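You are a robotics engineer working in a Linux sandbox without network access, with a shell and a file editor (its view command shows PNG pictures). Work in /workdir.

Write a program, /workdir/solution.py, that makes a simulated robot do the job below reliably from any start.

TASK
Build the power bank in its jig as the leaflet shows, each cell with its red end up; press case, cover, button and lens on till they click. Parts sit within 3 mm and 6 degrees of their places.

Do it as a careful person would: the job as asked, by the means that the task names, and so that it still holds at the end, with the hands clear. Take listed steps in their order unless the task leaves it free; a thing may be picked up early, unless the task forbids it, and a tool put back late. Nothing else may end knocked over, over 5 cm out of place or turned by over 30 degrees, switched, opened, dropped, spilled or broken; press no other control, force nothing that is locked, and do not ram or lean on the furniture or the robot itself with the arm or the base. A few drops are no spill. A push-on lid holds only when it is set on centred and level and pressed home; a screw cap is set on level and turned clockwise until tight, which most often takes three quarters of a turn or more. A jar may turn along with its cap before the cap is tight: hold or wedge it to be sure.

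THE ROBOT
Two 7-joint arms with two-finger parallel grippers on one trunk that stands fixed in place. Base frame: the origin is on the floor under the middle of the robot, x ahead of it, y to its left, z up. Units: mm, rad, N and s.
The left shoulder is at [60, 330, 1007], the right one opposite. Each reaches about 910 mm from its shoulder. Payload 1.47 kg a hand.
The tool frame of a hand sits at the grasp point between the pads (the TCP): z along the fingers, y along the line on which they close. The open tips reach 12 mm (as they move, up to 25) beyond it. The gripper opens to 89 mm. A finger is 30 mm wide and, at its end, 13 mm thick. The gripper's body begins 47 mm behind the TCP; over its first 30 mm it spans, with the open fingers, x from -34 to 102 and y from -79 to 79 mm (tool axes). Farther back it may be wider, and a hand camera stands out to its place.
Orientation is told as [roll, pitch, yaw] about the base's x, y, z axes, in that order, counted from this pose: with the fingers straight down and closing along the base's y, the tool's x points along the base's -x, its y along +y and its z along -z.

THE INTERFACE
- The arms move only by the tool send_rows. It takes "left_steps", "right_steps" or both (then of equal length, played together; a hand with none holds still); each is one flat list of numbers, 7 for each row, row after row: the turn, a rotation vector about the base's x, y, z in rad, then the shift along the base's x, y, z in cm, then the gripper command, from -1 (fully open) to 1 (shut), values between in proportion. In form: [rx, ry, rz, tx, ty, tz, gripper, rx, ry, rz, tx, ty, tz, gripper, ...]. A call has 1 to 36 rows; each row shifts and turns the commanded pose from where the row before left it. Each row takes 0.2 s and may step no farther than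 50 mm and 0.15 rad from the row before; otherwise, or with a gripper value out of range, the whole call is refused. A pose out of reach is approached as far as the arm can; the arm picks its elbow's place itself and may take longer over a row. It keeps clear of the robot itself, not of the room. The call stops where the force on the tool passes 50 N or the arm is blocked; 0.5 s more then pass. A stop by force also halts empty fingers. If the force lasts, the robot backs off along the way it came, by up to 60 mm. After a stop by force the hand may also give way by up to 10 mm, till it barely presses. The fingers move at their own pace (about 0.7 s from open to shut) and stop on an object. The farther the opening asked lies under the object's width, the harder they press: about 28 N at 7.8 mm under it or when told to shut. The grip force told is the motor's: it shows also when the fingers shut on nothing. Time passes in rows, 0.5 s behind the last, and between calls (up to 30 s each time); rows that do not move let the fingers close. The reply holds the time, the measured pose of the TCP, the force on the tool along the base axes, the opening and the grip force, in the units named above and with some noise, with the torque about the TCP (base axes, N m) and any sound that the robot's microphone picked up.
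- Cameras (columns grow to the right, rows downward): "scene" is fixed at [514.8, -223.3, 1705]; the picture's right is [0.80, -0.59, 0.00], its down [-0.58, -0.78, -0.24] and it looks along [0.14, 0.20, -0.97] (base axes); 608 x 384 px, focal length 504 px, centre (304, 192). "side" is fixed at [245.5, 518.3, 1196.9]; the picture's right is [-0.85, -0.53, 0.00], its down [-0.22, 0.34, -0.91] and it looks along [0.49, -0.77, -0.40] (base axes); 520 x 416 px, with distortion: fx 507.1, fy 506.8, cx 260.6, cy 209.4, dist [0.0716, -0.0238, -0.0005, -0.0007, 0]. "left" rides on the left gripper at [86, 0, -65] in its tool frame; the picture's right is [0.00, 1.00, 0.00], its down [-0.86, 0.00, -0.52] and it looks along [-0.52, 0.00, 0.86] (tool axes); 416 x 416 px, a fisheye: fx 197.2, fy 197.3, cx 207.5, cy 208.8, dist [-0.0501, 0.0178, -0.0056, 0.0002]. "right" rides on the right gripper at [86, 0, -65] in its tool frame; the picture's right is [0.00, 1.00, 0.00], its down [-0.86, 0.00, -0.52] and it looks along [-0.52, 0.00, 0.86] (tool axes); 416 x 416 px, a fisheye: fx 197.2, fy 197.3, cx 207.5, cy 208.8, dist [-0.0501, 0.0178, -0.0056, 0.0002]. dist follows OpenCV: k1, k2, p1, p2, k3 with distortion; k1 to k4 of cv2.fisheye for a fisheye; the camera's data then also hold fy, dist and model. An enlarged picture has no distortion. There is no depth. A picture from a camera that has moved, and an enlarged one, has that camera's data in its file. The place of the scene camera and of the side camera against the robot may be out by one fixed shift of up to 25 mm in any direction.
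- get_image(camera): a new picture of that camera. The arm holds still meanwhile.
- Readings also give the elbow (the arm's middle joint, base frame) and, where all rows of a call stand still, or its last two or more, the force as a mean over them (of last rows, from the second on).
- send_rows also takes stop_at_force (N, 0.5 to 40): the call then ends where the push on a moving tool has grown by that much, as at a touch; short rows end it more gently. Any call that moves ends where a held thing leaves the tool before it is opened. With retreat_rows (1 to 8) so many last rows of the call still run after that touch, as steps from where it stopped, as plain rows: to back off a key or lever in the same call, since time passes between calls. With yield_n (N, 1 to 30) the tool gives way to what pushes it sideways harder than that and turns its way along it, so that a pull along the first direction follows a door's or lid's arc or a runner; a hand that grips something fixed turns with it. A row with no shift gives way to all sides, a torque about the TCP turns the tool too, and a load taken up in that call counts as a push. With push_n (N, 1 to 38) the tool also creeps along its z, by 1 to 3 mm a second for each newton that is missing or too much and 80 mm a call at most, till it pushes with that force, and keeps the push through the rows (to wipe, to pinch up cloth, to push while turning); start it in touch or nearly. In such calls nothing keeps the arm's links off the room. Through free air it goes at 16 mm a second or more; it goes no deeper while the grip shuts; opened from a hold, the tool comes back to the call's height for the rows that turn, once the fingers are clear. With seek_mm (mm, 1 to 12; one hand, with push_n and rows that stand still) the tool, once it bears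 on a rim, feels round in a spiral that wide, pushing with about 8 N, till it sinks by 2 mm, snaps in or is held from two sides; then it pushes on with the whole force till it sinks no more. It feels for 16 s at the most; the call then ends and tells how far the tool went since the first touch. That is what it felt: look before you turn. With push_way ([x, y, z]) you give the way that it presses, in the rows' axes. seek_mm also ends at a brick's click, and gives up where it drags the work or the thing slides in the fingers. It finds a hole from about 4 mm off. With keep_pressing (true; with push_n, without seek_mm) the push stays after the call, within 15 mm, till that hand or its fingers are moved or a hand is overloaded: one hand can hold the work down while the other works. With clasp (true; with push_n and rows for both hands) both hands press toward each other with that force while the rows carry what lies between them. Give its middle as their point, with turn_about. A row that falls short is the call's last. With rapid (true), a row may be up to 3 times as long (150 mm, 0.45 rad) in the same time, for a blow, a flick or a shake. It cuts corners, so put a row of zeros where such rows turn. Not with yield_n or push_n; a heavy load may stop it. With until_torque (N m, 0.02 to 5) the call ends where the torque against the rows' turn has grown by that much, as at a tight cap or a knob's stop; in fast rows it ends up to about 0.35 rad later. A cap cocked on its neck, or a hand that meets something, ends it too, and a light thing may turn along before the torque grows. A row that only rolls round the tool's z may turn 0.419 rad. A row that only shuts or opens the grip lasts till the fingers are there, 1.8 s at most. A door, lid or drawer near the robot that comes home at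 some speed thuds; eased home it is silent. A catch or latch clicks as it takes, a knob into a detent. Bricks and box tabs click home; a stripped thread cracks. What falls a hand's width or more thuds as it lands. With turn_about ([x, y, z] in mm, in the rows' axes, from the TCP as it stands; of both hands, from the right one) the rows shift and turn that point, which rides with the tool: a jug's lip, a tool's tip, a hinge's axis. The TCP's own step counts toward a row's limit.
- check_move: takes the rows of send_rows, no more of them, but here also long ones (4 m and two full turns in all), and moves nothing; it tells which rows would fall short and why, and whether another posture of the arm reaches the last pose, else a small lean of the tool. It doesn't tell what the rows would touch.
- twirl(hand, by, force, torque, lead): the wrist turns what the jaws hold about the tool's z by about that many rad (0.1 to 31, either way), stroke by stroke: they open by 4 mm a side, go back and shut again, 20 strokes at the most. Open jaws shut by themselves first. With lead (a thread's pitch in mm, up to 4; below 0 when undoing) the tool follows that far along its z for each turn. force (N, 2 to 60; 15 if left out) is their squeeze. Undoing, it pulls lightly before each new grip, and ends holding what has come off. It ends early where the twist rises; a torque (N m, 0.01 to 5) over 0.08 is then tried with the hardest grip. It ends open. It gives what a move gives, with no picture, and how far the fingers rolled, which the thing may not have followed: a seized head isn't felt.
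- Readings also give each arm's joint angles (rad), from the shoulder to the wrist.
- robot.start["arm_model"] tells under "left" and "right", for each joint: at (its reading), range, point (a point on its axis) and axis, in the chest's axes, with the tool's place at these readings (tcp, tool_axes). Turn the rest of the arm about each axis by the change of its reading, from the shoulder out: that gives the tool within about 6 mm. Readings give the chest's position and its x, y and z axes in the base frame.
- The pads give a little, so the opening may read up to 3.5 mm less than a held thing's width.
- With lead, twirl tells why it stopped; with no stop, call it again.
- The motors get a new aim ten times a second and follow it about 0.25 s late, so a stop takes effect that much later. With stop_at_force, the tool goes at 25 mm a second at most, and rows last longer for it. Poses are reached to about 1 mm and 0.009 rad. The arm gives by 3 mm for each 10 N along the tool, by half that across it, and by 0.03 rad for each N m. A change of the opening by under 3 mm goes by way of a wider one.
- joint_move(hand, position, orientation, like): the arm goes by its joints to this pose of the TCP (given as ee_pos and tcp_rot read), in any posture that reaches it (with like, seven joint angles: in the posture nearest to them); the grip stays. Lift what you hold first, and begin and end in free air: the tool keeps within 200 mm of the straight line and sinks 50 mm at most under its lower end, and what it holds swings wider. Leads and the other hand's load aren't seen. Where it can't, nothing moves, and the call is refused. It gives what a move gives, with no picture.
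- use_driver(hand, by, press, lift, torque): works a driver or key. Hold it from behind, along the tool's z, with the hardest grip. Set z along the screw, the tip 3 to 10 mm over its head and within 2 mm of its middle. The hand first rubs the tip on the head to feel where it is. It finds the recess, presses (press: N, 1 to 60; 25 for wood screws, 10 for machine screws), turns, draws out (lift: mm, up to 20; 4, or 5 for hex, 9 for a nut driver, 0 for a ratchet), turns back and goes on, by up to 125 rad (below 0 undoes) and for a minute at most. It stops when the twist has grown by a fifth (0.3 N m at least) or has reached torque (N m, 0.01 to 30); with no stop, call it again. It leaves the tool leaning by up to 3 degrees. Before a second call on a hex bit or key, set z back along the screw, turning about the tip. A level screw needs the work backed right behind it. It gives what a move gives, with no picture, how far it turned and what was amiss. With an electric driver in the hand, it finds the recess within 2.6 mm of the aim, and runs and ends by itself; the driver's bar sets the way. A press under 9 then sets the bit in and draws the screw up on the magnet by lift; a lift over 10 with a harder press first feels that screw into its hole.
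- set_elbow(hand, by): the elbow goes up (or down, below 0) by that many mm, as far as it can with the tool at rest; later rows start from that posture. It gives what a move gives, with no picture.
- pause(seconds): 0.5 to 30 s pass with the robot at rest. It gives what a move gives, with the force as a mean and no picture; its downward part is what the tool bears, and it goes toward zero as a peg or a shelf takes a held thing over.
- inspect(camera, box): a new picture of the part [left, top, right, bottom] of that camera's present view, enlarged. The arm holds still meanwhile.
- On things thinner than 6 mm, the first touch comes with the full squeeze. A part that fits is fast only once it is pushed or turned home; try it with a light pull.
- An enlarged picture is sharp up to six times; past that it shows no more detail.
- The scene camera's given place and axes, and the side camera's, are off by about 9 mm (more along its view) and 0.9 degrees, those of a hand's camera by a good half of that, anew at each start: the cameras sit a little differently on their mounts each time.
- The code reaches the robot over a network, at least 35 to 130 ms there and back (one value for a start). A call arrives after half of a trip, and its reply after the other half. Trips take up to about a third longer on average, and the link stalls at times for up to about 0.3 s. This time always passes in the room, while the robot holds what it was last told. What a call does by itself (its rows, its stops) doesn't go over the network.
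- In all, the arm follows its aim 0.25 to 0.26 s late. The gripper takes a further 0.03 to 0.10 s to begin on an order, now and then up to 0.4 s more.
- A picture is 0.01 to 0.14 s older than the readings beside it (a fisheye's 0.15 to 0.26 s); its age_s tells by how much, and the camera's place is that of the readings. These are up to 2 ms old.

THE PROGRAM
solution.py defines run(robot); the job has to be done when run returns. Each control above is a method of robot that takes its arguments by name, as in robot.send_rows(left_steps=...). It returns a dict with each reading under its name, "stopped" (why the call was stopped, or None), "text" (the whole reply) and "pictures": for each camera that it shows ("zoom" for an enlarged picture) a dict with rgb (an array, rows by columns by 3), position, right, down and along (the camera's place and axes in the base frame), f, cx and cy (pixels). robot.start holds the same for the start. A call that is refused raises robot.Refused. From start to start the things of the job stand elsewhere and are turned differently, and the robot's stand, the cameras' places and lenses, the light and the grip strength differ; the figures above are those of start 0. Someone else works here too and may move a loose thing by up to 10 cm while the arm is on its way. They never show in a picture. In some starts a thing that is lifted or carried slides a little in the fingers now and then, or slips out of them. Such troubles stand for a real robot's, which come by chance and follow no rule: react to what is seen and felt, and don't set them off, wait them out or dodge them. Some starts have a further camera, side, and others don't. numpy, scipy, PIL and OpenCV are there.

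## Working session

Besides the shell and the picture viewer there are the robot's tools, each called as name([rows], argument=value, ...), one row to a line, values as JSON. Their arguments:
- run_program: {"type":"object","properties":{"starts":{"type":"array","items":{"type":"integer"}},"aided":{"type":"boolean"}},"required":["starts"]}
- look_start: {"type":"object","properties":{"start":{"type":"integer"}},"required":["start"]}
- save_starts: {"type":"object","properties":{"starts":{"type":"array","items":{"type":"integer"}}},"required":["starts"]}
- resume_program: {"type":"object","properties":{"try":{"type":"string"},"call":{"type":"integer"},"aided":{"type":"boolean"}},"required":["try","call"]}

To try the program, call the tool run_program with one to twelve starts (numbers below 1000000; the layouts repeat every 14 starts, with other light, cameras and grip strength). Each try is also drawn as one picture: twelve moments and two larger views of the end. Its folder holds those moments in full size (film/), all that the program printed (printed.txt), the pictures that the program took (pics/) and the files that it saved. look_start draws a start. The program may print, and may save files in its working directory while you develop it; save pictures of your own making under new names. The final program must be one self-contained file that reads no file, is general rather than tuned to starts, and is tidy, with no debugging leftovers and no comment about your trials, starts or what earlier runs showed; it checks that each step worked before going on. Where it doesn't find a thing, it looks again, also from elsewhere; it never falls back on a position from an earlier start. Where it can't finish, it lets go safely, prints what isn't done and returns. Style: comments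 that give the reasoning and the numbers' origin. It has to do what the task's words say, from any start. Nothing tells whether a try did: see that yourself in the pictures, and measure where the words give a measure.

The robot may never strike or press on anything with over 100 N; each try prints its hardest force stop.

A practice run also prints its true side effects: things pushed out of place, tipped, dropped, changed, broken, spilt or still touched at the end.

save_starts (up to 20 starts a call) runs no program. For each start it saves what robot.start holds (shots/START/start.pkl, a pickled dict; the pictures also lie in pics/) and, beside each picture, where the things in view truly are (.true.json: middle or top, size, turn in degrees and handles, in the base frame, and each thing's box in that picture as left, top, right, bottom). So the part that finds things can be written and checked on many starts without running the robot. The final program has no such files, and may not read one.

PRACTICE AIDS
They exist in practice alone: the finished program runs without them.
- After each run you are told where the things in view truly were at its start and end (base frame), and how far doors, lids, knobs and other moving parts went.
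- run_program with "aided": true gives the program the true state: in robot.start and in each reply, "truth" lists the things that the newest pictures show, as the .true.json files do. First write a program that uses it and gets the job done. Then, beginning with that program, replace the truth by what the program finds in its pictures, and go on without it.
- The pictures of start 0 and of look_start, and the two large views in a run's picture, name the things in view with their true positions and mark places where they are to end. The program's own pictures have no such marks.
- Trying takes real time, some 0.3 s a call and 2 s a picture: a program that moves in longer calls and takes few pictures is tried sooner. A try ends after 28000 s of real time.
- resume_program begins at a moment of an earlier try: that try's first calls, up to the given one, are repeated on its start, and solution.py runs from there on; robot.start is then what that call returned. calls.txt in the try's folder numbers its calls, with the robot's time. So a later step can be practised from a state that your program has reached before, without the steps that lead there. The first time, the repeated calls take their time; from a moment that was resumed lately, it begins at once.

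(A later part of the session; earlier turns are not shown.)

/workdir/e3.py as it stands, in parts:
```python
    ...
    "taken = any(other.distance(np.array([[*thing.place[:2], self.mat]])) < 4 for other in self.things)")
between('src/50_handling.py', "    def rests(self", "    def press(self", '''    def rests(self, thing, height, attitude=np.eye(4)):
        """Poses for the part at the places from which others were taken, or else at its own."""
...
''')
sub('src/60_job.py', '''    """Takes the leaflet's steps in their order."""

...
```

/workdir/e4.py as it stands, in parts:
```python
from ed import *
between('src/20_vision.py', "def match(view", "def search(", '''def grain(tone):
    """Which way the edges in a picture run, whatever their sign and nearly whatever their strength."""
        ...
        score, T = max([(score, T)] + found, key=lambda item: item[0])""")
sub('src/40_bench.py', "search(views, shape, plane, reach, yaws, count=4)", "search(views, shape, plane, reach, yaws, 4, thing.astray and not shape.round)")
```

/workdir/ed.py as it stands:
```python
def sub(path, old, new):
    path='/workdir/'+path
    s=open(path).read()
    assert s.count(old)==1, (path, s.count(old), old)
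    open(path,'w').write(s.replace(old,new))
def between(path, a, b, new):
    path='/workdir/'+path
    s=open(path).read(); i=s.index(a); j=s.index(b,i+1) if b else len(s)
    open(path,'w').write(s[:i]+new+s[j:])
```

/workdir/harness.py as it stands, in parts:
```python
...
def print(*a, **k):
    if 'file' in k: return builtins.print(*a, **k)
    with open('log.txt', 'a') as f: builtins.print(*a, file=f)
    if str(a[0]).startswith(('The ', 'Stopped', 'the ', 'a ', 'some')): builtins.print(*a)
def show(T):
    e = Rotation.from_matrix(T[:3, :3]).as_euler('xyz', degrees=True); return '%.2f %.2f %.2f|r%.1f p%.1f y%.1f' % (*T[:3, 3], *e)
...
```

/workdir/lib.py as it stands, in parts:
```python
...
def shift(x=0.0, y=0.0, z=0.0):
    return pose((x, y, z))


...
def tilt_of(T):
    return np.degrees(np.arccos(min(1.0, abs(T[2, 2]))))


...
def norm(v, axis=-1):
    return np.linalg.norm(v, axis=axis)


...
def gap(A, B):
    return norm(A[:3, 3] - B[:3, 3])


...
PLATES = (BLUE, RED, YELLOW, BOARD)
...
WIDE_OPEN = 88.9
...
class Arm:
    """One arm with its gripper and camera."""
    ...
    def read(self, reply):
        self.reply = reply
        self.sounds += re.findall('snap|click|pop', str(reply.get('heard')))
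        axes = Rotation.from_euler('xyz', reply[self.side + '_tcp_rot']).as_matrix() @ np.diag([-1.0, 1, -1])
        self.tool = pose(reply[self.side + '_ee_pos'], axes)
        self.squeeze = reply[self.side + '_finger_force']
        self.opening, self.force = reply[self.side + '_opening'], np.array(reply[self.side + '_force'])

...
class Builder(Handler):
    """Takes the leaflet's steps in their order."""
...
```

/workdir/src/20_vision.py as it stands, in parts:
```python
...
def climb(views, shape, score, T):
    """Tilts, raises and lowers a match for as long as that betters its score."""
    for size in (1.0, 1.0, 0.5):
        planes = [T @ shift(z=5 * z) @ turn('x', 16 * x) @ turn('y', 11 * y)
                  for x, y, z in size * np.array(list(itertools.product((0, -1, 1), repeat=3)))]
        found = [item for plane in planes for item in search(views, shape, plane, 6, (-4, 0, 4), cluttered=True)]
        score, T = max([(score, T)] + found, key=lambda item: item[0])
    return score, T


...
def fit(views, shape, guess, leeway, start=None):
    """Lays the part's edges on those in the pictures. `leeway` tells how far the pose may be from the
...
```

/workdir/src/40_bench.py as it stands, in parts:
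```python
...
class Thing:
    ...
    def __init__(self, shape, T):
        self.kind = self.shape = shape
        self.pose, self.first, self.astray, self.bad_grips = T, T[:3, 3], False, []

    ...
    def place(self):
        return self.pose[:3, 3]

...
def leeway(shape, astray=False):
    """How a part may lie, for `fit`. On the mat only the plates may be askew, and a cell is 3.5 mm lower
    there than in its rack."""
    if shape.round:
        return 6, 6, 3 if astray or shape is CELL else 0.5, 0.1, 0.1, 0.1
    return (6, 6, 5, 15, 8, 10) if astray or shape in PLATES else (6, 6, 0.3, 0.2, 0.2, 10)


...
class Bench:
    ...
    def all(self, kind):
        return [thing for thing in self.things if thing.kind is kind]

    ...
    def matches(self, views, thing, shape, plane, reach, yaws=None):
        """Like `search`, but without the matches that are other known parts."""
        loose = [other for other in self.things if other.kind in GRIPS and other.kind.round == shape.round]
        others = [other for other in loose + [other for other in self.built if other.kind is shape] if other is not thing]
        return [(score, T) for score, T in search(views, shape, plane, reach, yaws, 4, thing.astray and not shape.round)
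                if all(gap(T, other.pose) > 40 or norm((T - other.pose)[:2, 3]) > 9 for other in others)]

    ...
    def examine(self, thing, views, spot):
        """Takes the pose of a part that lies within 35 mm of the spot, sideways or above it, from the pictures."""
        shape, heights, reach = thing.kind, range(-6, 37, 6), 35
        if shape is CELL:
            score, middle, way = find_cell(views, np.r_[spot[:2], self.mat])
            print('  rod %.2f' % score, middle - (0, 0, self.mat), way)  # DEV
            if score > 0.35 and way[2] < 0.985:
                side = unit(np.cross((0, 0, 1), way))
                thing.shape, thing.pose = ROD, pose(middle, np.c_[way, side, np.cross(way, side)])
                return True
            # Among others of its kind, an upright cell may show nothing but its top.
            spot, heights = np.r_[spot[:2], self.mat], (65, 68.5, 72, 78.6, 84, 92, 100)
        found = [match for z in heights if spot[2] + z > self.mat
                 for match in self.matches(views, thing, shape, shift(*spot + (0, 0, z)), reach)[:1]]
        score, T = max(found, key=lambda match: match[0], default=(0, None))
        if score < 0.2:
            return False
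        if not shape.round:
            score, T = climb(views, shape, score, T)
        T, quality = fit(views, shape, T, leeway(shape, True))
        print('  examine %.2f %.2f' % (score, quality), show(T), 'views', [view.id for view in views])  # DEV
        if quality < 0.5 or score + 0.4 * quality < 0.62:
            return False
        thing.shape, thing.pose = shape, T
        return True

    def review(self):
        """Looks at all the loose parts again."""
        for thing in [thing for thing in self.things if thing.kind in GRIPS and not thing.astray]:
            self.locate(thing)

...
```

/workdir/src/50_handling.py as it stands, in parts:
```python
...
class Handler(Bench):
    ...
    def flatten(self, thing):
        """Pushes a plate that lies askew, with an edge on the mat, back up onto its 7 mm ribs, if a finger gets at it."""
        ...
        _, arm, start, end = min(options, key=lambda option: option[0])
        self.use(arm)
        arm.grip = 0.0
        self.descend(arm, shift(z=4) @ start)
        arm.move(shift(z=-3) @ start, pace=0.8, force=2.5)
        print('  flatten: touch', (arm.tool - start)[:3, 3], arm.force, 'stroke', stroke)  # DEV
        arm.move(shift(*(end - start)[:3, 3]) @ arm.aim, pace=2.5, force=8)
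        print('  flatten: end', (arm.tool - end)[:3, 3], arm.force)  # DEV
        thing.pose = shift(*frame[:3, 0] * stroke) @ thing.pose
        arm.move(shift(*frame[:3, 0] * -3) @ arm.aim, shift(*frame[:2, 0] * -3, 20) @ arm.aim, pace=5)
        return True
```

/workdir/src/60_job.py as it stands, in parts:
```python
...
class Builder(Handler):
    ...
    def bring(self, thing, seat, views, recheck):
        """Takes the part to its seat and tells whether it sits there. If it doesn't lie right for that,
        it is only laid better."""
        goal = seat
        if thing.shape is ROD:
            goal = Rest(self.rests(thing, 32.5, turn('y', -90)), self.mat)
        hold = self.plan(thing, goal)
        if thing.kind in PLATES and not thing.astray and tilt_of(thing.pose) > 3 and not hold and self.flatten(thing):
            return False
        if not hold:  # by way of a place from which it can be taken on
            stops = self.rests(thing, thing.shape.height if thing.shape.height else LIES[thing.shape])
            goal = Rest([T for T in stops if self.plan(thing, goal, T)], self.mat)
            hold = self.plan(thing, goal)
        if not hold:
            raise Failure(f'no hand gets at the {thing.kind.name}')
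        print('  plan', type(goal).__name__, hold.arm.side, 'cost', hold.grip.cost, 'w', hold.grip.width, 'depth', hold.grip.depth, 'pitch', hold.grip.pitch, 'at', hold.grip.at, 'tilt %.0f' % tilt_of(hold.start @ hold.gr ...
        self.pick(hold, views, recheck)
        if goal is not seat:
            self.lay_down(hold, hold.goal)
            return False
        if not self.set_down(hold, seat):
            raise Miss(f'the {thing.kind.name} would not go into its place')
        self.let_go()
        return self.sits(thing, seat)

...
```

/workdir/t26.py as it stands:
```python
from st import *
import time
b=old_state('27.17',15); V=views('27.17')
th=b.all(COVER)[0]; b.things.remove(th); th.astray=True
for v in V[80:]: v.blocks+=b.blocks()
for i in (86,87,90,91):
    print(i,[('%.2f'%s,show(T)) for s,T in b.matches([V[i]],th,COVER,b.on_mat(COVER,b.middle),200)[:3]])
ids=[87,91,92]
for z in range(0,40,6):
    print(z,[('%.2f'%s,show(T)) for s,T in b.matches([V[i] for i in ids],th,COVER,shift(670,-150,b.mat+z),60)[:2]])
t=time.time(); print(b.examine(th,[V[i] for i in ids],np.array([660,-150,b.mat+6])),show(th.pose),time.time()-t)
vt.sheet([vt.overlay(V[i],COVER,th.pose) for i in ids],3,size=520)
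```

```bash
cd /workdir && for s in 2 9 11 14; do echo "--- $s"; grep -B3 -A6 "left the tool;" runs/027_start$s/log.txt | cut -c1-170 | head -24; done; for s in 2 9 11 14 17; do c=$(grep -m1 "left the tool;" runs/027_start$s/log.txt | sed 's/.*call \([0-9]*\).*/\1/'); grep -B2 "^$c " runs/027_start$s/moves.txt | cut -c1-120; echo; done
```

```text
--- 2
== 14 orange case  call 390 t 633 view 73
  plan right cost 50 w 3.2 depth 13 tilt 10 815.51 -297.84 811.43|r-0.0 p0.0 y97.0
  closed 3.0 25.4 [-1.   0.4  0. ] off [-1.29 -0.85  0.17]
   [call 403 t=651.4 send_rows] stopped in row 8 (right hand): the held thing left the tool; the commanded pose is now the measured one {}
the right arm stopped in row 8 (right hand): the held thing left the tool; the commanded pose is now the measured one; trying again
  plan right cost 50 w 3.2 depth 13 tilt 10 789.48 -238.63 811.45|r0.0 p-0.1 y93.4
the orange case is not where it was seen; trying again
  plan right cost 50 w 3.2 depth 13 tilt 10 788.78 -236.66 811.85|r-0.0 p0.0 y93.9
the orange case is not where it was seen; trying again
  plan right cost 50 w 3.2 depth 13 tilt 10 788.86 -236.62 811.89|r-0.0 p0.0 y93.8
  closed 3.9 25.3 [-0.1  0.7  1.4] off [-0.13  0.41  1.76]
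--- 9
== 10 black cell spacer  call 283 t 456 view 56
  plan left cost 0.0 w 46 depth 7 tilt 0 668.20 54.18 747.92|r-0.0 p-0.0 y92.0
  closed 45.7 21.5 [-0.5 -0.5  0. ] off [ 0.43 -1.22  1.24]
   [call 297 t=486.2 send_rows] stopped in row 4 (left hand): the held thing left the tool; the commanded pose is now the measured one {}
the left arm stopped in row 4 (left hand): the held thing left the tool; the commanded pose is now the measured one; trying again
  plan left cost 0.0 w 46 depth 7 tilt 0 670.19 55.24 747.90|r-0.0 p0.1 y92.1
  closed 45.5 21.8 [ 0.3 -0.3  0. ] off [-0.71 -0.14 -0.41]
  in hand q 0.96 [-0.12  0.9  -0.45] [-0.04  0.13 -0.13] 45.5 22.1
  set (0, 0) release -3.0 at [ 0.87 -0.52 -0.44] [-0.9  0.2  3.8] True
  check True [-0.51 -0.56 -0.75] [ 0.03  0.15 -0.17] z over mat 78.6
   at 592.86 -118.13 815.82|r0.0 p-0.1 y89.8 [ 0.54 -0.39 -0.3 ]
--
  plan right cost 5.0 w 18 depth 4.0 tilt 5 547.98 -221.61 745.02|r-0.0 p-0.0 y-0.0
  closed 6.3 8.6 [-2.8  0.4  9.9] off [1.99 1.06 6.07]
the fingers did not get the lens; trying again
   [call 504 t=819.7 send_rows] stopped in row 1 (right hand): the held thing left the tool; the commanded pose is now the measured one {}
  plan right cost 5.0 w 18 depth 4.0 tilt 5 548.66 -221.28 745.02|r0.0 p0.0 y0.0
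  closed 12.1 0.0 [-0.3 -0.2  1.7] off [0.67 1.21 2.56]
the fingers did not get the lens; trying again
  plan right cost 5.0 w 18 depth 4.0 tilt 5 548.05 -221.17 745.04|r-0.0 p0.0 y-0.0
  closed 17.8 19.1 [0.4 0.5 0.1] off [0.78 0.45 0.95]
  in hand q 0.77 [-0.    0.7   0.29] [-0.01 -0.   -0.  ] 17.8 19.3
--- 11
== 14 orange case  call 398 t 634 view 74
  plan right cost 0.0 w 53 depth 18 tilt 0 754.62 -303.21 811.29|r0.0 p0.0 y90.1
  closed 53.0 17.2 [ 0.6  0.7 -0.6] off [0.62 0.68 1.11]
   [call 412 t=655.8 send_rows] stopped in row 7 (right hand): the held thing left the tool; the commanded pose is now the measured one {}
the right arm stopped in row 7 (right hand): the held thing left the tool; the commanded pose is now the measured one; trying again
  plan right cost 0.0 w 53 depth 18 tilt 0 758.49 -303.75 811.39|r-0.0 p0.0 y88.8
  closed 52.6 17.4 [-0.9 -0.3  0.6] off [-0.07 -1.62  0.06]
  in hand q 0.86 [-0.05 -0.06  0.13] [ 0.16 -0.56  0.1 ] 52.6 17.9
   [call 438 t=703.5 send_rows] heard: snap {'heard': 'snap'}
  set (0, 0) release -3.0 at [-0.01  0.59 -1.02] [ 0.4 -0.4  3.1] True
  check True [ 0.39  0.16 -1.04] [-0.08 -0.03  0.09] z over mat 93.2
--
== 16 button  call 478 t 762 view 87
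  plan right cost 35.0 w 12.8 depth 3.0 tilt 35 582.57 -40.62 745.34|r0.0 p-0.0 y-0.0
  closed 11.0 9.9 [-1.  -0.2  2.8] off [-0.55  1.37  0.86]
   [call 489 t=811.6 send_rows] stopped in row 3 (right hand): the held thing left the tool; the commanded pose is now the measured one {}
the right arm stopped in row 3 (right hand): the held thing left the tool; the commanded pose is now the measured one; trying again
  plan right cost 40.0 w 12.8 depth 3.0 tilt 40 577.18 -44.84 745.31|r-0.0 p-0.0 y0.0
  closed 12.7 14.4 [-0.1  0.5  0.1] off [ 0.08  0.4  -0.52]
  in hand q 1.00 [-0.01 -0.6   0.84] [ 0.01 -0.01  0.  ] 12.7 14.1
   [call 519 t=885.0 send_rows] heard: snap {'heard': 'snap'}
  set (0, 0) release -3.0 at [0.68 0.3  0.04] [1.3 1.6 1.2] True
  check False [0. 0. 0.] [0. 0. 0.] z over mat 101.1
--- 14
== 6 cell  call 200 t 346 view 40
  plan right cost 0.0 w 18.3 depth 9 tilt 0 715.13 -207.51 805.71|r0.0 p0.0 y0.0
  closed 17.6 16.4 [0.1 0.2 0.3] off [-0.14 -0.48 -0.73]
   [call 210 t=366.0 send_rows] heard: thud / stopped in row 12 (right hand): the held thing left the tool; the commanded pose is now the measured one {'heard': 'thud'}
the right arm stopped in row 12 (right hand): the held thing left the tool; the commanded pose is now the measured one; trying again
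  check False [0. 0. 0.] [0. 0. 0.] z over mat 78.6
  check 2 22 25 [ 18.41 -11.87  20.18] [0. 0. 0.]
  plan right cost 0.0 w 18.3 depth 9 tilt 0 599.75 -98.23 836.11|r0.0 p0.0 y0.2
  closed 11.4 0.0 [ 1.  -0.4  0.4] off [-0.45  0.13 -0.  ]
the fingers did not get the cell; trying again
  check False [0. 0. 0.] [0. 0. 0.] z over mat 78.6
400 646.9 right to [ 806.79 -252.05  824.83] err [-1.39 -1.15  0.07] rot 0.17 w 13.4 F [0.8 0.4 0.5] str 636 q [0.122, 1
402 649.4 right to [ 806.42 -252.36  836.85] err [-1.32 -0.64 -1.05] rot 0.19 w 3.0 F [ 0.2  0.9 -0.8] str 636 q [0.122,
403 651.4 right to [587.59 -72.32 921.32] err [ 168.71 -147.28   15.68] rot 6.76 w 0.2 F [0.3 1.8 0.2] str 496 q [0.194,

294 480.2 left to [667.76  55.03 782.28] err [ 0.74 -1.03  0.12] rot 0.14 w 55.9 F [-0.2  0.6 -1. ] str 591 q [0.157, 0.
295 483.0 left to [668.37  54.12 764.16] err [ 0.43 -1.22  1.04] rot 0.20 w 55.9 F [-0.6  0.2 -0.5] str 592 q [0.164, 0.
297 486.2 left to [668.48  53.82 776.42] err [ 0.42 -0.52  0.58] rot 0.15 w 39.6 F [-0.2  0.   0.3] str 592 q [0.161, 0.

409 651.4 right to [ 754.78 -303.18  815.69] err [0.72 0.68 0.81] rot 0.22 w 63.6 F [-0.8  0.6  0.4] str 621 q [0.0, 0.9
411 653.7 right to [ 754.98 -303.    827.91] err [-0.08 -1.1   0.99] rot 0.16 w 53.0 F [-0.2 -0.3 -0.1] str 622 q [-0.00
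412 655.8 right to [ 592.95 -117.78  913.08] err [ 139.05 -156.52   18.62] rot 0.54 w 44.5 F [0.4 1.8 1.9] str 520 q [0.

207 359.7 right to [ 714.54 -207.32  822.33] err [-0.14 -0.58 -0.83] rot 0.18 w 30.1 F [ 0.3  1.  -0.4] str 593 q [0.161
209 363.2 right to [ 714.5  -207.47  847.12] err [-0.5   0.17 -0.12] rot 0.14 w 17.6 F [ 0.   0.1 -0.1] str 596 q [0.162
210 366.0 right to [581.17 -86.91 869.49] err [-1.07  0.71 45.01] rot 0.24 w 11.2 F [ 0.1 -0.2 -1.9] str 511 q [0.325, 0

118 227.2 right to [ 682.05 -185.23  822.26] err [-0.15 -0.17  0.84] rot 0.31 w 30.1 F [-0.1 -0.7  0.2] str 566 q [0.044
120 230.3 right to [ 682.01 -185.28  847.48] err [ 0.19 -0.32  0.02] rot 0.23 w 17.8 F [-0.2 -0.2  0. ] str 569 q [0.044
121 232.0 right to [603.45 -85.95 871.21] err [ 53.55 -67.85  62.19] rot 0.64 w 11.4 F [0.4 1.8 0.1] str 532 q [0.052, 0
```

```bash
cd /workdir && cat > e5.py <<'EOF'
from ed import *
between('src/40_bench.py', "        found = [match for z in heights", "    def review(self)", '''        found = [match for z in heights if spot[2] + z > self.mat
                 for match in self.matches(views, thing, shape, shift(*spot + (0, 0, z)), reach)[:2]]
        tried = []
        for score, T in sorted(found, key=lambda match: -match[0]):
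            if score < (0.35 if shape.round else 0.2) or len(tried) == 3:
                break
            if all(norm((T - other)[:2, 3]) > 12 for other in tried):
                tried.append(T)
                # Only the part itself has its edges where all three pictures want them.
                T, quality = fit(views, shape, T if shape.round else climb(views, shape, score, T), leeway(shape, True))
                print('  examine %.2f %.2f' % (score, quality), show(T), 'views', [view.id for view in views])  # DEV
                if quality > 0.55:
                    thing.shape, thing.pose = shape, T
                    return True
        return False

''')
sub('src/20_vision.py', """key=lambda item: item[0])
    return score, T
""", """key=lambda item: item[0])
    return T
""")
EOF
python3 e5.py && cat >> harness.py <<'EOF'
DROPS = {}
_send = Arm.send
def _snd(self, poses, **options):
    b = BUILDER[0] if BUILDER else None
    n = len(b.built) if b else -1
    if b and b.holding and n in DROPS and len(poses) > 6 and not options and gap(poses[0], poses[-1]) > 40:
        k = max(1, int(DROPS.pop(n) * (len(poses) - 2)))
        shut = float(np.clip(1 - 2 * self.grip / WIDE_OPEN, -1, 1)); wide = float(np.clip(1 - 2 * (b.holding.grip.width + 5) / WIDE_OPEN, -1, 1))
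        poses = (poses + [poses[-1]] * 5)[:min(k + 6, 37)]
        rows = []
        for i, (p, q) in enumerate(zip(poses, poses[1:])):
            rows += [*Rotation.from_matrix(q[:3, :3] @ p[:3, :3].T).as_rotvec(), *(q - p)[:3, 3] / 10, wide if k <= i < k + 3 else shut]
        self.read(self.robot.send_rows(**{self.side + '_steps': [float(v) for v in rows]}))
        self.reply['stopped'] = 'INJECTED DROP of %s at row %d, %s' % (b.holding.thing.kind.name, k, poses[k][:3, 3].round())
        return
    _send(self, poses, **options)
Arm.send = _snd
BUILDER = []
_steps = Builder.steps
def _st(self):
    BUILDER.append(self)
    rng = np.random.default_rng(int(abs(self.things[0].place[0]) * 1000))
    for n, p in globals().get('DROP_P', {}).items():
        if rng.random() < p: DROPS[n] = rng.random()
    print('drops', DROPS)
    _steps(self)
Builder.steps = _st
EOF
./build.sh dev && python3 t26.py 2>&1 | tail -3
```

```text
36 [('0.23', '700.00 -150.00 773.38|r0.0 p0.0 y97.5'), ('0.20', '648.00 -146.00 773.38|r0.0 p0.0 y-82.5')]
  examine 0.29 0.83 650.89 -142.57 757.48|r16.4 p-0.6 y-84.4 views [87, 91, 92]
True 650.89 -142.57 757.48|r16.4 p-0.6 y-84.4 27.7791428565979
```

run_program(starts=[19,32,20])

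```text
start 19: the program ran to its end; ended at 821 s after 499 calls; force stops 0; side effects: none; picture: runs/029_start19/film.png
truly, at the start (base frame, mm): blue contact plate middle [557.0, 57.0, 744.0], turned -85.0 degrees; grey cell spacer middle [566.0, -299.0, 748.0], turned -94.0 degrees; round cell middle [726.0, -49.0, 773.0], turned -86.0 degrees; round cell middle [729.0, -99.0, 773.0], turned -86.0 degrees; round cell middle [732.0, -149.0, 773.0], turned -86.0 degrees; round cell middle [735.0, -199.0, 773.0], turned -86.0 degrees; round cell middle [678.0, -52.0, 773.0], turned -86.0 degrees; round cell middle [681.0, -102.0, 773.0], turned -86.0 degrees; round cell middle [684.0, -152.0, 773.0], turned -86.0 degrees; round cell middle [687.0, -202.0, 773.0], turned -86.0 degrees; black cell spacer middle [645.0, 56.0, 747.0], turned -99.0 degrees; red contact plate middle [649.0, -301.0, 745.0], turned -102.0 degrees; insulating plate middle [733.0, 66.0, 745.0], turned -77.0 degrees; power board middle [844.0, -25.0, 747.0], turned -81.0 degrees; orange case middle [765.0, -301.0, 774.0], turned -93.0 degrees; top cover middle [804.0, -148.0, 740.0], turned -74.0 degrees
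truly, at the end (base frame, mm): blue contact plate middle [592.0, -118.0, 750.0], turned -90.0 degrees; grey cell spacer middle [592.0, -118.0, 761.0], turned -90.0 degrees; round cell middle [581.0, -151.0, 783.0], turned -89.0 degrees; round cell middle [581.0, -129.0, 783.0], turned -87.0 degrees; round cell middle [582.0, -108.0, 783.0], turned -89.0 degrees; round cell middle [582.0, -86.0, 783.0], turned -84.0 degrees; round cell middle [603.0, -151.0, 783.0], turned -87.0 degrees; round cell middle [603.0, -129.0, 783.0], turned -86.0 degrees; round cell middle [603.0, -108.0, 783.0], turned -86.0 degrees; round cell middle [603.0, -86.0, 783.0], turned -83.0 degrees; black cell spacer middle [592.0, -118.0, 815.0], turned -90.0 degrees; red contact plate middle [592.0, -119.0, 817.0], turned -90.0 degrees; insulating plate middle [592.0, -118.0, 819.0], turned -90.0 degrees; power board middle [592.0, -119.0, 825.0], turned -89.0 degrees; orange case middle [592.0, -118.0, 794.0], turned -90.0 degrees; top cover middle [592.0, -118.0, 831.0], turned -90.0 degrees
The power bank is built.

start 32: the program ran to its end; ended at 809 s after 474 calls; force stops 0; side effects: none; picture: runs/029_start32/film.png
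truly, at the start (base frame, mm): blue contact plate middle [563.0, 61.0, 745.0], turned -87.0 degrees; grey cell spacer middle [590.0, -295.0, 748.0], turned -92.0 degrees; round cell middle [710.0, -35.0, 773.0], turned -77.0 degrees; round cell middle [721.0, -84.0, 773.0], turned -77.0 degrees; round cell middle [732.0, -133.0, 773.0], turned -77.0 degrees; round cell middle [743.0, -182.0, 773.0], turned -77.0 degrees; round cell middle [663.0, -46.0, 773.0], turned -77.0 degrees; round cell middle [674.0, -95.0, 773.0], turned -77.0 degrees; round cell middle [685.0, -144.0, 773.0], turned -77.0 degrees; round cell middle [696.0, -192.0, 773.0], turned -77.0 degrees; black cell spacer middle [676.0, 55.0, 747.0], turned -81.0 degrees; red contact plate middle [660.0, -303.0, 745.0], turned -90.0 degrees; insulating plate middle [754.0, 69.0, 745.0], turned -97.0 degrees; power board middle [818.0, 8.0, 746.0], turned -89.0 degrees; orange case middle [731.0, -284.0, 774.0], turned -87.0 degrees; top cover middle [839.0, -167.0, 740.0], turned -91.0 degrees
truly, at the end (base frame, mm): blue contact plate middle [592.0, -118.0, 750.0], turned -90.0 degrees; grey cell spacer middle [593.0, -118.0, 761.0], turned -90.0 degrees; round cell middle [582.0, -149.0, 783.0], turned -78.0 degrees; round cell middle [582.0, -128.0, 783.0], turned -79.0 degrees; round cell middle [582.0, -107.0, 783.0], turned -78.0 degrees; round cell middle [582.0, -85.0, 783.0], turned -79.0 degrees; round cell middle [603.0, -150.0, 783.0], turned -74.0 degrees; round cell middle [604.0, -128.0, 783.0], turned -79.0 degrees; round cell middle [604.0, -106.0, 783.0], turned -79.0 degrees; round cell middle [604.0, -85.0, 783.0], turned -75.0 degrees; black cell spacer middle [593.0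, -117.0, 815.0], turned -90.0 degrees; red contact plate middle [592.0, -117.0, 817.0], turned -91.0 degrees; insulating plate middle [593.0, -117.0, 819.0], turned -91.0 degrees; power board middle [593.0, -117.0, 825.0], turned -90.0 degrees; orange case middle [592.0, -118.0, 794.0], turned -90.0 degrees; top cover middle [592.0, -118.0, 831.0], turned -91.0 degrees
The power bank is built.

start 20: the program ran to its end; ended at 851 s after 507 calls; force stops 0; side effects: none; picture: runs/029_start20/film.png
truly, at the start (base frame, mm): blue contact plate middle [594.0, 61.0, 744.0], turned -86.0 degrees; grey cell spacer middle [569.0, -294.0, 748.0], turned -69.0 degrees; round cell middle [709.0, -55.0, 773.0], turned -83.0 degrees; round cell middle [715.0, -104.0, 773.0], turned -83.0 degrees; round cell middle [721.0, -154.0, 773.0], turned -83.0 degrees; round cell middle [726.0, -204.0, 773.0], turned -83.0 degrees; round cell middle [661.0, -60.0, 773.0], turned -83.0 degrees; round cell middle [667.0, -110.0, 773.0], turned -83.0 degrees; round cell middle [673.0, -160.0, 773.0], turned -83.0 degrees; round cell middle [679.0, -209.0, 773.0], turned -83.0 degrees; black cell spacer middle [669.0, 50.0, 747.0], turned -95.0 degrees; red contact plate middle [666.0, -301.0, 745.0], turned -87.0 degrees; insulating plate middle [760.0, 70.0, 744.0], turned -92.0 degrees; power board middle [853.0, 1.0, 746.0], turned -90.0 degrees; orange case middle [776.0, -300.0, 774.0], turned -89.0 degrees; top cover middle [837.0, -173.0, 740.0], turned -78.0 degrees
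truly, at the end (base frame, mm): blue contact plate middle [593.0, -118.0, 750.0], turned -90.0 degrees; grey cell spacer middle [593.0, -119.0, 761.0], turned -90.0 degrees; round cell middle [582.0, -151.0, 783.0], turned -83.0 degrees; round cell middle [582.0, -129.0, 783.0], turned -77.0 degrees; round cell middle [582.0, -108.0, 783.0], turned -88.0 degrees; round cell middle [582.0, -86.0, 783.0], turned -83.0 degrees; round cell middle [604.0, -151.0, 783.0], turned -77.0 degrees; round cell middle [604.0, -129.0, 783.0], turned -88.0 degrees; round cell middle [604.0, -108.0, 783.0], turned -88.0 degrees; round cell middle [604.0, -86.0, 783.0], turned -83.0 degrees; black cell spacer middle [593.0, -119.0, 815.0], turned -90.0 degrees; red contact plate middle [593.0, -119.0, 817.0], turned -90.0 degrees; insulating plate middle [593.0, -119.0, 819.0], turned -90.0 degrees; power board middle [593.0, -119.0, 825.0], turned -90.0 degrees; orange case middle [592.0, -118.0, 794.0], turned -90.0 degrees; top cover middle [592.0, -118.0, 831.0], turned -90.0 degrees
a finger landed before it got round the blue contact plate; trying again
the fingers did not get the blue contact plate; trying again
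The power bank is built.
```

```bash
cd /workdir; sed -n 1,24p runs/029_start20/log.txt | cut -c1-200; echo ....; awk '/== 10/,0' runs/029_start19/log.txt | cut -c1-190
```

```text
right camera: 64 sightings agree to 0.07 mm
left camera: 62 sightings agree to 0.04 mm
drops {}
== 0 blue contact plate  call 62 t 136 view 19
  plan Seat left cost 55 w 45 depth 1.6 pitch -20 at [0. 0. 0.] tilt 23 593.85 60.88 744.95|r13.3 p-0.9 y93.7 -> 592.02 -117.93 750.48|r0.0 p0.0 y90.0
a finger landed before it got round the blue contact plate; trying again
  plan Seat left cost 55 w 45 depth 1.6 pitch 20 at [0. 0. 0.] tilt 23 593.88 60.72 745.08|r13.2 p-1.0 y93.7 -> 592.02 -117.93 750.48|r0.0 p0.0 y90.0
  closed 42.8 2.2 [ 0.2  0.8 -0.3] off [ 0.49 -0.06  1.11]
the fingers did not get the blue contact plate; trying again
  plan Seat left cost 81 w 45 depth 1.6 pitch -20 at [26.  0.  0.] tilt 23 593.72 60.12 744.81|r13.4 p-0.6 y93.5 -> 592.02 -117.93 750.48|r0.0 p0.0 y90.0
  closed 43.6 4.4 [ 1.5 -0.4  0.6] off [ 0.24 -0.06  1.14]
  in hand q 0.91 [0.22 0.08 0.24] [-0.28 -0.04  0.01] 43.6 4.7
  set (0, 0) release 8.0 at [ 0.19 -0.56  8.59] [ 0.8 -0.8  0.5] True
  check True [-0.38 -0.37  0.09] [ 0.01  0.43 -0.01] z over mat 13.3
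   at 592.39 -118.34 750.56|r0.0 p0.2 y90.0 [ 0.37 -0.41  0.08]
== 1 grey cell spacer  call 114 t 224 view 27
  plan Seat right cost 0 w 46 depth 10 pitch 0 at [0. 0. 0.] tilt 0 568.91 -294.29 758.95|r-0.0 p-0.0 y110.7 -> 592.02 -117.93 772.68|r0.0 p0.0 y90.0
  closed 45.7 16.4 [0.6 0.3 0.5] off [0.43 0.62 1.06]
  in hand q 0.94 [-0.08 -0.45 -0.04] [-0.3  -0.03 -0.03] 45.7 16.5
  set (0, 0) release -3.0 at [ 0.53  0.11 -0.76] [-0.6  0.1  3.1] True
  check True [ 0.42 -0.69 -0.18] [-0.08 -0.25 -0.07] z over mat 35.2
   at 592.72 -117.48 772.58|r-0.0 p-0.2 y89.9 [ 0.7   0.45 -0.1 ]
== 2 cell  call 141 t 268 view 31
  plan Seat right cost 0.0 w 18.3 depth 9 pitch 0 at [0. 0. 0.] tilt 0 678.69 -209.13 805.81|r0.0 p0.0 y0.0 -> 603.53 -85.25 815.88|r0.0 p0.0 y-0.1
....
== 10 black cell spacer  call 291 t 475 view 55
  plan Seat left cost 0 w 46 depth 7 pitch 0 at [0. 0. 0.] tilt 0 644.67 55.92 748.28|r-0.0 p0.0 y80.9 -> 592.18 -118.62 816.75|r0.0 p0.0 y90.0
  closed 45.7 17.1 [ 0.4 -0.4  0.4] off [0.36 0.9  0.59]
  in hand q 0.99 [-0.08  0.03  0.19] [-0.08 -0.    0.04] 45.7 16.8
  set (0, 0) release -3.0 at [ 0.46  0.29 -0.24] [-1.1  0.9  3.1] True
  check True [-0.06 -0.42 -0.29] [-0.08 -0.2  -0.09] z over mat 79.1
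   at 592.60 -118.73 816.65|r-0.0 p-0.0 y89.9 [ 0.42 -0.11 -0.1 ]
== 11 red contact plate  call 317 t 520 view 59
  plan Seat right cost 20 w 86 depth 4.0 pitch 20 at [0. 0. 0.] tilt 20 648.82 -300.37 745.23|r-0.1 p0.1 y78.2 -> 592.60 -118.73 818.55|r0.0 p0.0 y89.9
  closed 86.1 6.4 [ 0.5  0.1 -0.2] off [ 0.46 -0.01 -0.44]
  in hand q 0.99 [-0.07 -0.34  0.75] [ 0.2  -0.73  0.11] 86.1 7.3
  set (0, 0) release 5.0 at [-0.7   0.74  4.08] [ 0.2  0.4 -0.3] True
  check True [ 0.47  0.44 -0.86] [-0.19  0.12  0.32] z over mat 80.3
   at 592.23 -118.24 818.17|r-0.1 p-0.0 y90.2 [-0.37  0.49 -0.39]
== 12 insulating plate  call 344 t 565 view 63
  plan Seat left cost 20 w 86 depth 4.0 pitch 20 at [0. 0. 0.] tilt 20 733.04 66.42 745.68|r0.2 p-0.5 y103.5 -> 592.60 -118.73 820.35|r0.0 p0.0 y89.9
  closed 86.1 7.1 [-0.4  0.4  0.4] off [ 0.61 -0.24  0.63]
  in hand q 1.00 [-0.57  0.26  0.61] [-0.42  0.13 -0.18] 86.1 7.3
  set (0, 0) release 1.3 at [ 0.48 -0.04  1.53] [-0.2 -0.3 -0.6] True
  check True [ 0.21 -0.17 -0.61] [-0.02 -0.27  0.31] z over mat 82.4
   at 592.84 -118.48 819.97|r-0.1 p-0.1 y90.2 [ 0.24  0.25 -0.38]
== 13 power board  call 367 t 606 view 67
  plan Seat right cost 30 w 35 depth 5.2 pitch 50 at [-22.5 -10.    7.5] tilt 37 843.26 -24.92 743.15|r-13.1 p-0.0 y-81.3 -> 592.60 -118.73 822.15|r0.0 p0.0 y-90.1
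  closed 34.5 12.2 [0.6 0.2 1.2] off [ 0.77 -0.83  0.56]
  in hand q 0.86 [ 1.46  0.57 -0.21] [ 2.19 -0.18  0.38] 34.5 12.8
  set (0, 0) release -3.0 at [ 0.37 -0.24 -1.24] [-1.5 -0.3  3.7] True
  check True [ 0.65 -0.04 -0.89] [ 1.23 -1.69  1.82] z over mat 83.9
   at 592.76 -119.57 821.78|r0.0 p-0.1 y-88.7 [ 0.16 -0.84 -0.37]
== 14 orange case  call 395 t 653 view 71
  plan Seat right cost 0 w 53 depth 18 pitch 0 at [0. 0. 0.] tilt 0 764.96 -300.69 811.08|r0.0 p-0.0 y86.7 -> 592.60 -118.73 831.55|r0.0 p0.0 y89.9
  closed 53.2 22.0 [0.3 0.5 0.3] off [ 0.14 -0.29 -0.35]
  in hand q 0.86 [ 0.04 -0.29 -3.59] [ 0.17 -0.34  0.37] 53.0 22.5
   [call 412 t=684.1 send_rows] heard: snap {'heard': 'snap'}
  set (0, 0) release -3.0 at [-0.34  0.59 -0.84] [-1.  -0.7  3.4] True
  check True [ 0.35  0.3  -0.62] [ 0.14 -0.19 -0.1 ] z over mat 93.6
   at 592.29 -118.35 831.19|r0.0 p-0.3 y89.8 [-0.31  0.38 -0.37]
== 15 top cover  call 417 t 691 view 75
  plan Seat right cost 30.0 w 73.6 depth 2.3 pitch 30 at [ 11.2 -10.3   0. ] tilt 30 803.74 -148.06 743.66|r0.0 p0.2 y-74.2 -> 592.29 -118.35 833.95|r0.0 p0.0 y-90.2
  closed 73.5 8.0 [ 0.2 -0.4  0.9] off [-0.45  0.3  -0.05]
  in hand q 0.91 [-0.05 -0.24 -0.73] [-0.1  -0.03 -0.34] 73.5 8.4
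   [call 436 t=722.8 send_rows] heard: snap {'heard': 'snap'}
  set (0, 0) release -3.0 at [-0.08 -0.39 -0.9 ] [-2.3 -0.9  4. ] True
  check True [-0.08 -0.2  -0.6 ] [-0.4 -0.2 -0. ] z over mat 96.0
   at 592.07 -118.29 833.61|r-0.0 p-0.1 y-90.2 [-0.22  0.06 -0.35]
== 16 button  call 441 t 729 view 79
  plan Seat right cost 0.0 w 12.8 depth 4.6 pitch 0 at [0. 0. 0.] tilt 0 633.35 -23.77 744.85|r0.0 p-0.0 y-0.0 -> 582.03 -130.25 838.45|r0.0 p0.0 y0.0
  closed 13.0 18.9 [ 0.  -0.5  0.2] off [-0.72 -0.01 -0.22]
  in hand q 1.00 [-0.01  0.65  0.87] [-0.  0. -0.] 13.0 18.8
  set (0, 0) release 0.4 at [-0.66  0.35  1.5 ] [ 2.  -0.5 -0.1] True
  check True [ 0.35 -0.16  0.22] [ 0.  0. -0.] z over mat 101.3
   at 582.38 -130.49 838.46|r0.0 p0.0 y0.0 [ 0.36 -0.24  0.  ]
   [call 468 t=771.7 send_rows] heard: snap {'heard': 'snap'}
  press 7 [ 0.52 -0.11  0.29] [-0.5  0.6  1.6]
  check True [ 0.38 -0.05  0.13] [0. 0. 0.] z over mat 101.2
   at 582.41 -130.34 838.46|r0.0 p0.0 y0.0 [ 0.38 -0.09  0.  ]
== 17 lens  call 473 t 778 view 84
  plan Seat right cost 0.0 w 18 depth 5.4 pitch 0 at [0. 0. 0.] tilt 0 606.33 -218.16 745.65|r0.0 p0.0 y-0.0 -> 591.95 -151.29 839.25|r0.0 p0.0 y30.0
  closed 17.6 16.5 [ 0.8 -0.5  0.9] off [-0.36  1.21  1.02]
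  in hand q 1.00 [-0.   -0.56  0.56] [-0.  0. -0.] 17.6 16.5
   [call 491 t=808.8 send_rows] heard: snap {'heard': 'snap'}
  set (0, 0) release -1.1 at [-0.32  0.14 -0.01] [ 0.  -3.4  3.1] True
  check True [-0.16  0.53 -0.06] [0. 0. 0.] z over mat 101.8
   at 591.55 -150.93 839.25|r0.0 p0.0 y30.0 [-0.4   0.36 -0.  ]
The power bank is built.
```

```bash
cd /workdir && grep -h -A3 "flatten: end" runs/027_*/log.txt | cut -c1-150 | head -30; python3 - <<'EOF'
from ed import *
sub('src/60_job.py', """        if thing.kind in PLATES and not thing.astray and tilt_of(thing.pose) > 3 and not hold and self.flatten(thing):
            return False
""", """        askew = thing.kind in PLATES and not thing.astray and tilt_of(thing.pose) > 3
        if askew and (not hold or hold.grip.depth < 2) and thing.pushes < 2 and self.flatten(thing):
            return False
""")
sub('src/40_bench.py', "self.pose, self.first, self.astray, self.bad_grips = T, T[:3, 3], False, []", "self.pose, self.first, self.astray, self.bad_grips, self.pushes = T, T[:3, 3], False, [], 0")
sub('src/50_handling.py', "        thing.pose = shift(*frame[:3, 0] * stroke) @ thing.pose\n", "        thing.pose, thing.pushes = shift(*frame[:3, 0] * stroke) @ thing.pose, thing.pushes + 1\n")
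sub('harness.py', "for n, p in globals().get('DROP_P', {}).items():", "plans = globals().get('DROP_P', [{}])\n    for n, p in plans[rng.integers(len(plans))].items():")
EOF
cat > drop1.py <<'EOF'
DROP_P = [{0: .8, 1: .6, 2: .3, 4: .3, 6: .3, 8: .3, 9: .3, 10: .6}, {11: .5, 12: .4, 13: .6, 14: .5, 15: .5}, {14: .3, 15: .5, 16: .8, 17: .8}]
EOF
./build.sh drop1.py
```

```text
  flatten: end [-7.12  0.11  3.93] [1.5 0.8 2.7]
  flatten: touch [-0.35  0.62 -0.57] [ 0.4  0.4 -0.1] stroke 18.173707357168926
  flatten: end [-0.81  0.34  1.03] [-2.3  0.6  1.9]
  plan right cost 10 w 45 depth 4.5 tilt 18 571.19 33.05 744.94|r0.3 p-8.0 y87.5
  closed 44.4 8.6 [-0.2 -0.4  2. ] off [ 0.39 -0.47 -1.36]
  in hand q 1.00 [-0.26 -0.46  0.28] [-1.81  0.19 -0.24] 44.4 8.2
--
  flatten: end [-0.67  0.82 -0.78] [-3.   1.1  0.4]
  plan left cost 0 w 45 depth 4.5 tilt 0 579.48 59.63 746.22|r0.0 p-0.0 y94.2
  closed 44.2 6.4 [-0.2  0.2 -0.1] off [-0.91 -0.43  0.52]
  in hand q 1.00 [0.25 1.27 0.39] [ 0.77 -0.17 -0.17] 44.2 6.1
--
  flatten: end [ 0.43  1.2  -0.19] [0.3 0.3 0.8]
  plan left cost 65 w 45 depth 1.6 tilt 35 582.15 60.02 745.73|r0.1 p0.1 y94.7
  closed 44.4 7.9 [-0.7 -0.3  1.1] off [-0.96 -0.65 -0.34]
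  in hand q 0.91 [0.46 0.88 0.65] [ 1.36 -0.44 -0.39] 44.4 8.1
--
  flatten: end [ 2.92 -0.23  3.2 ] [3.7 1.4 3.6]
  plan left cost 0 w 45 depth 4.5 tilt 0 586.58 61.32 746.66|r0.1 p0.0 y90.0
  closed 44.9 5.9 [ 0.1 -0.1 -0.7] off [ 0.65 -0.01  0.35]
  in hand q 1.00 [ 0.1  -0.77  0.65] [-0.63 -0.46  0.27] 44.9 5.9
--
  flatten: end [-0.01  1.04 -0.19] [-0.6  0.5  2.7]
  plan left cost 0 w 45 depth 4.5 tilt 0 579.97 64.81 745.34|r-0.0 p-0.0 y86.3
  closed 44.4 7.9 [-0.2  0.6  0.7] off [ 0.11 -0.89 -0.19]
  in hand q 1.00 [ 0.04 -0.13  1.06] [-1.55 -0.39 -0.18] 44.4 7.8
```

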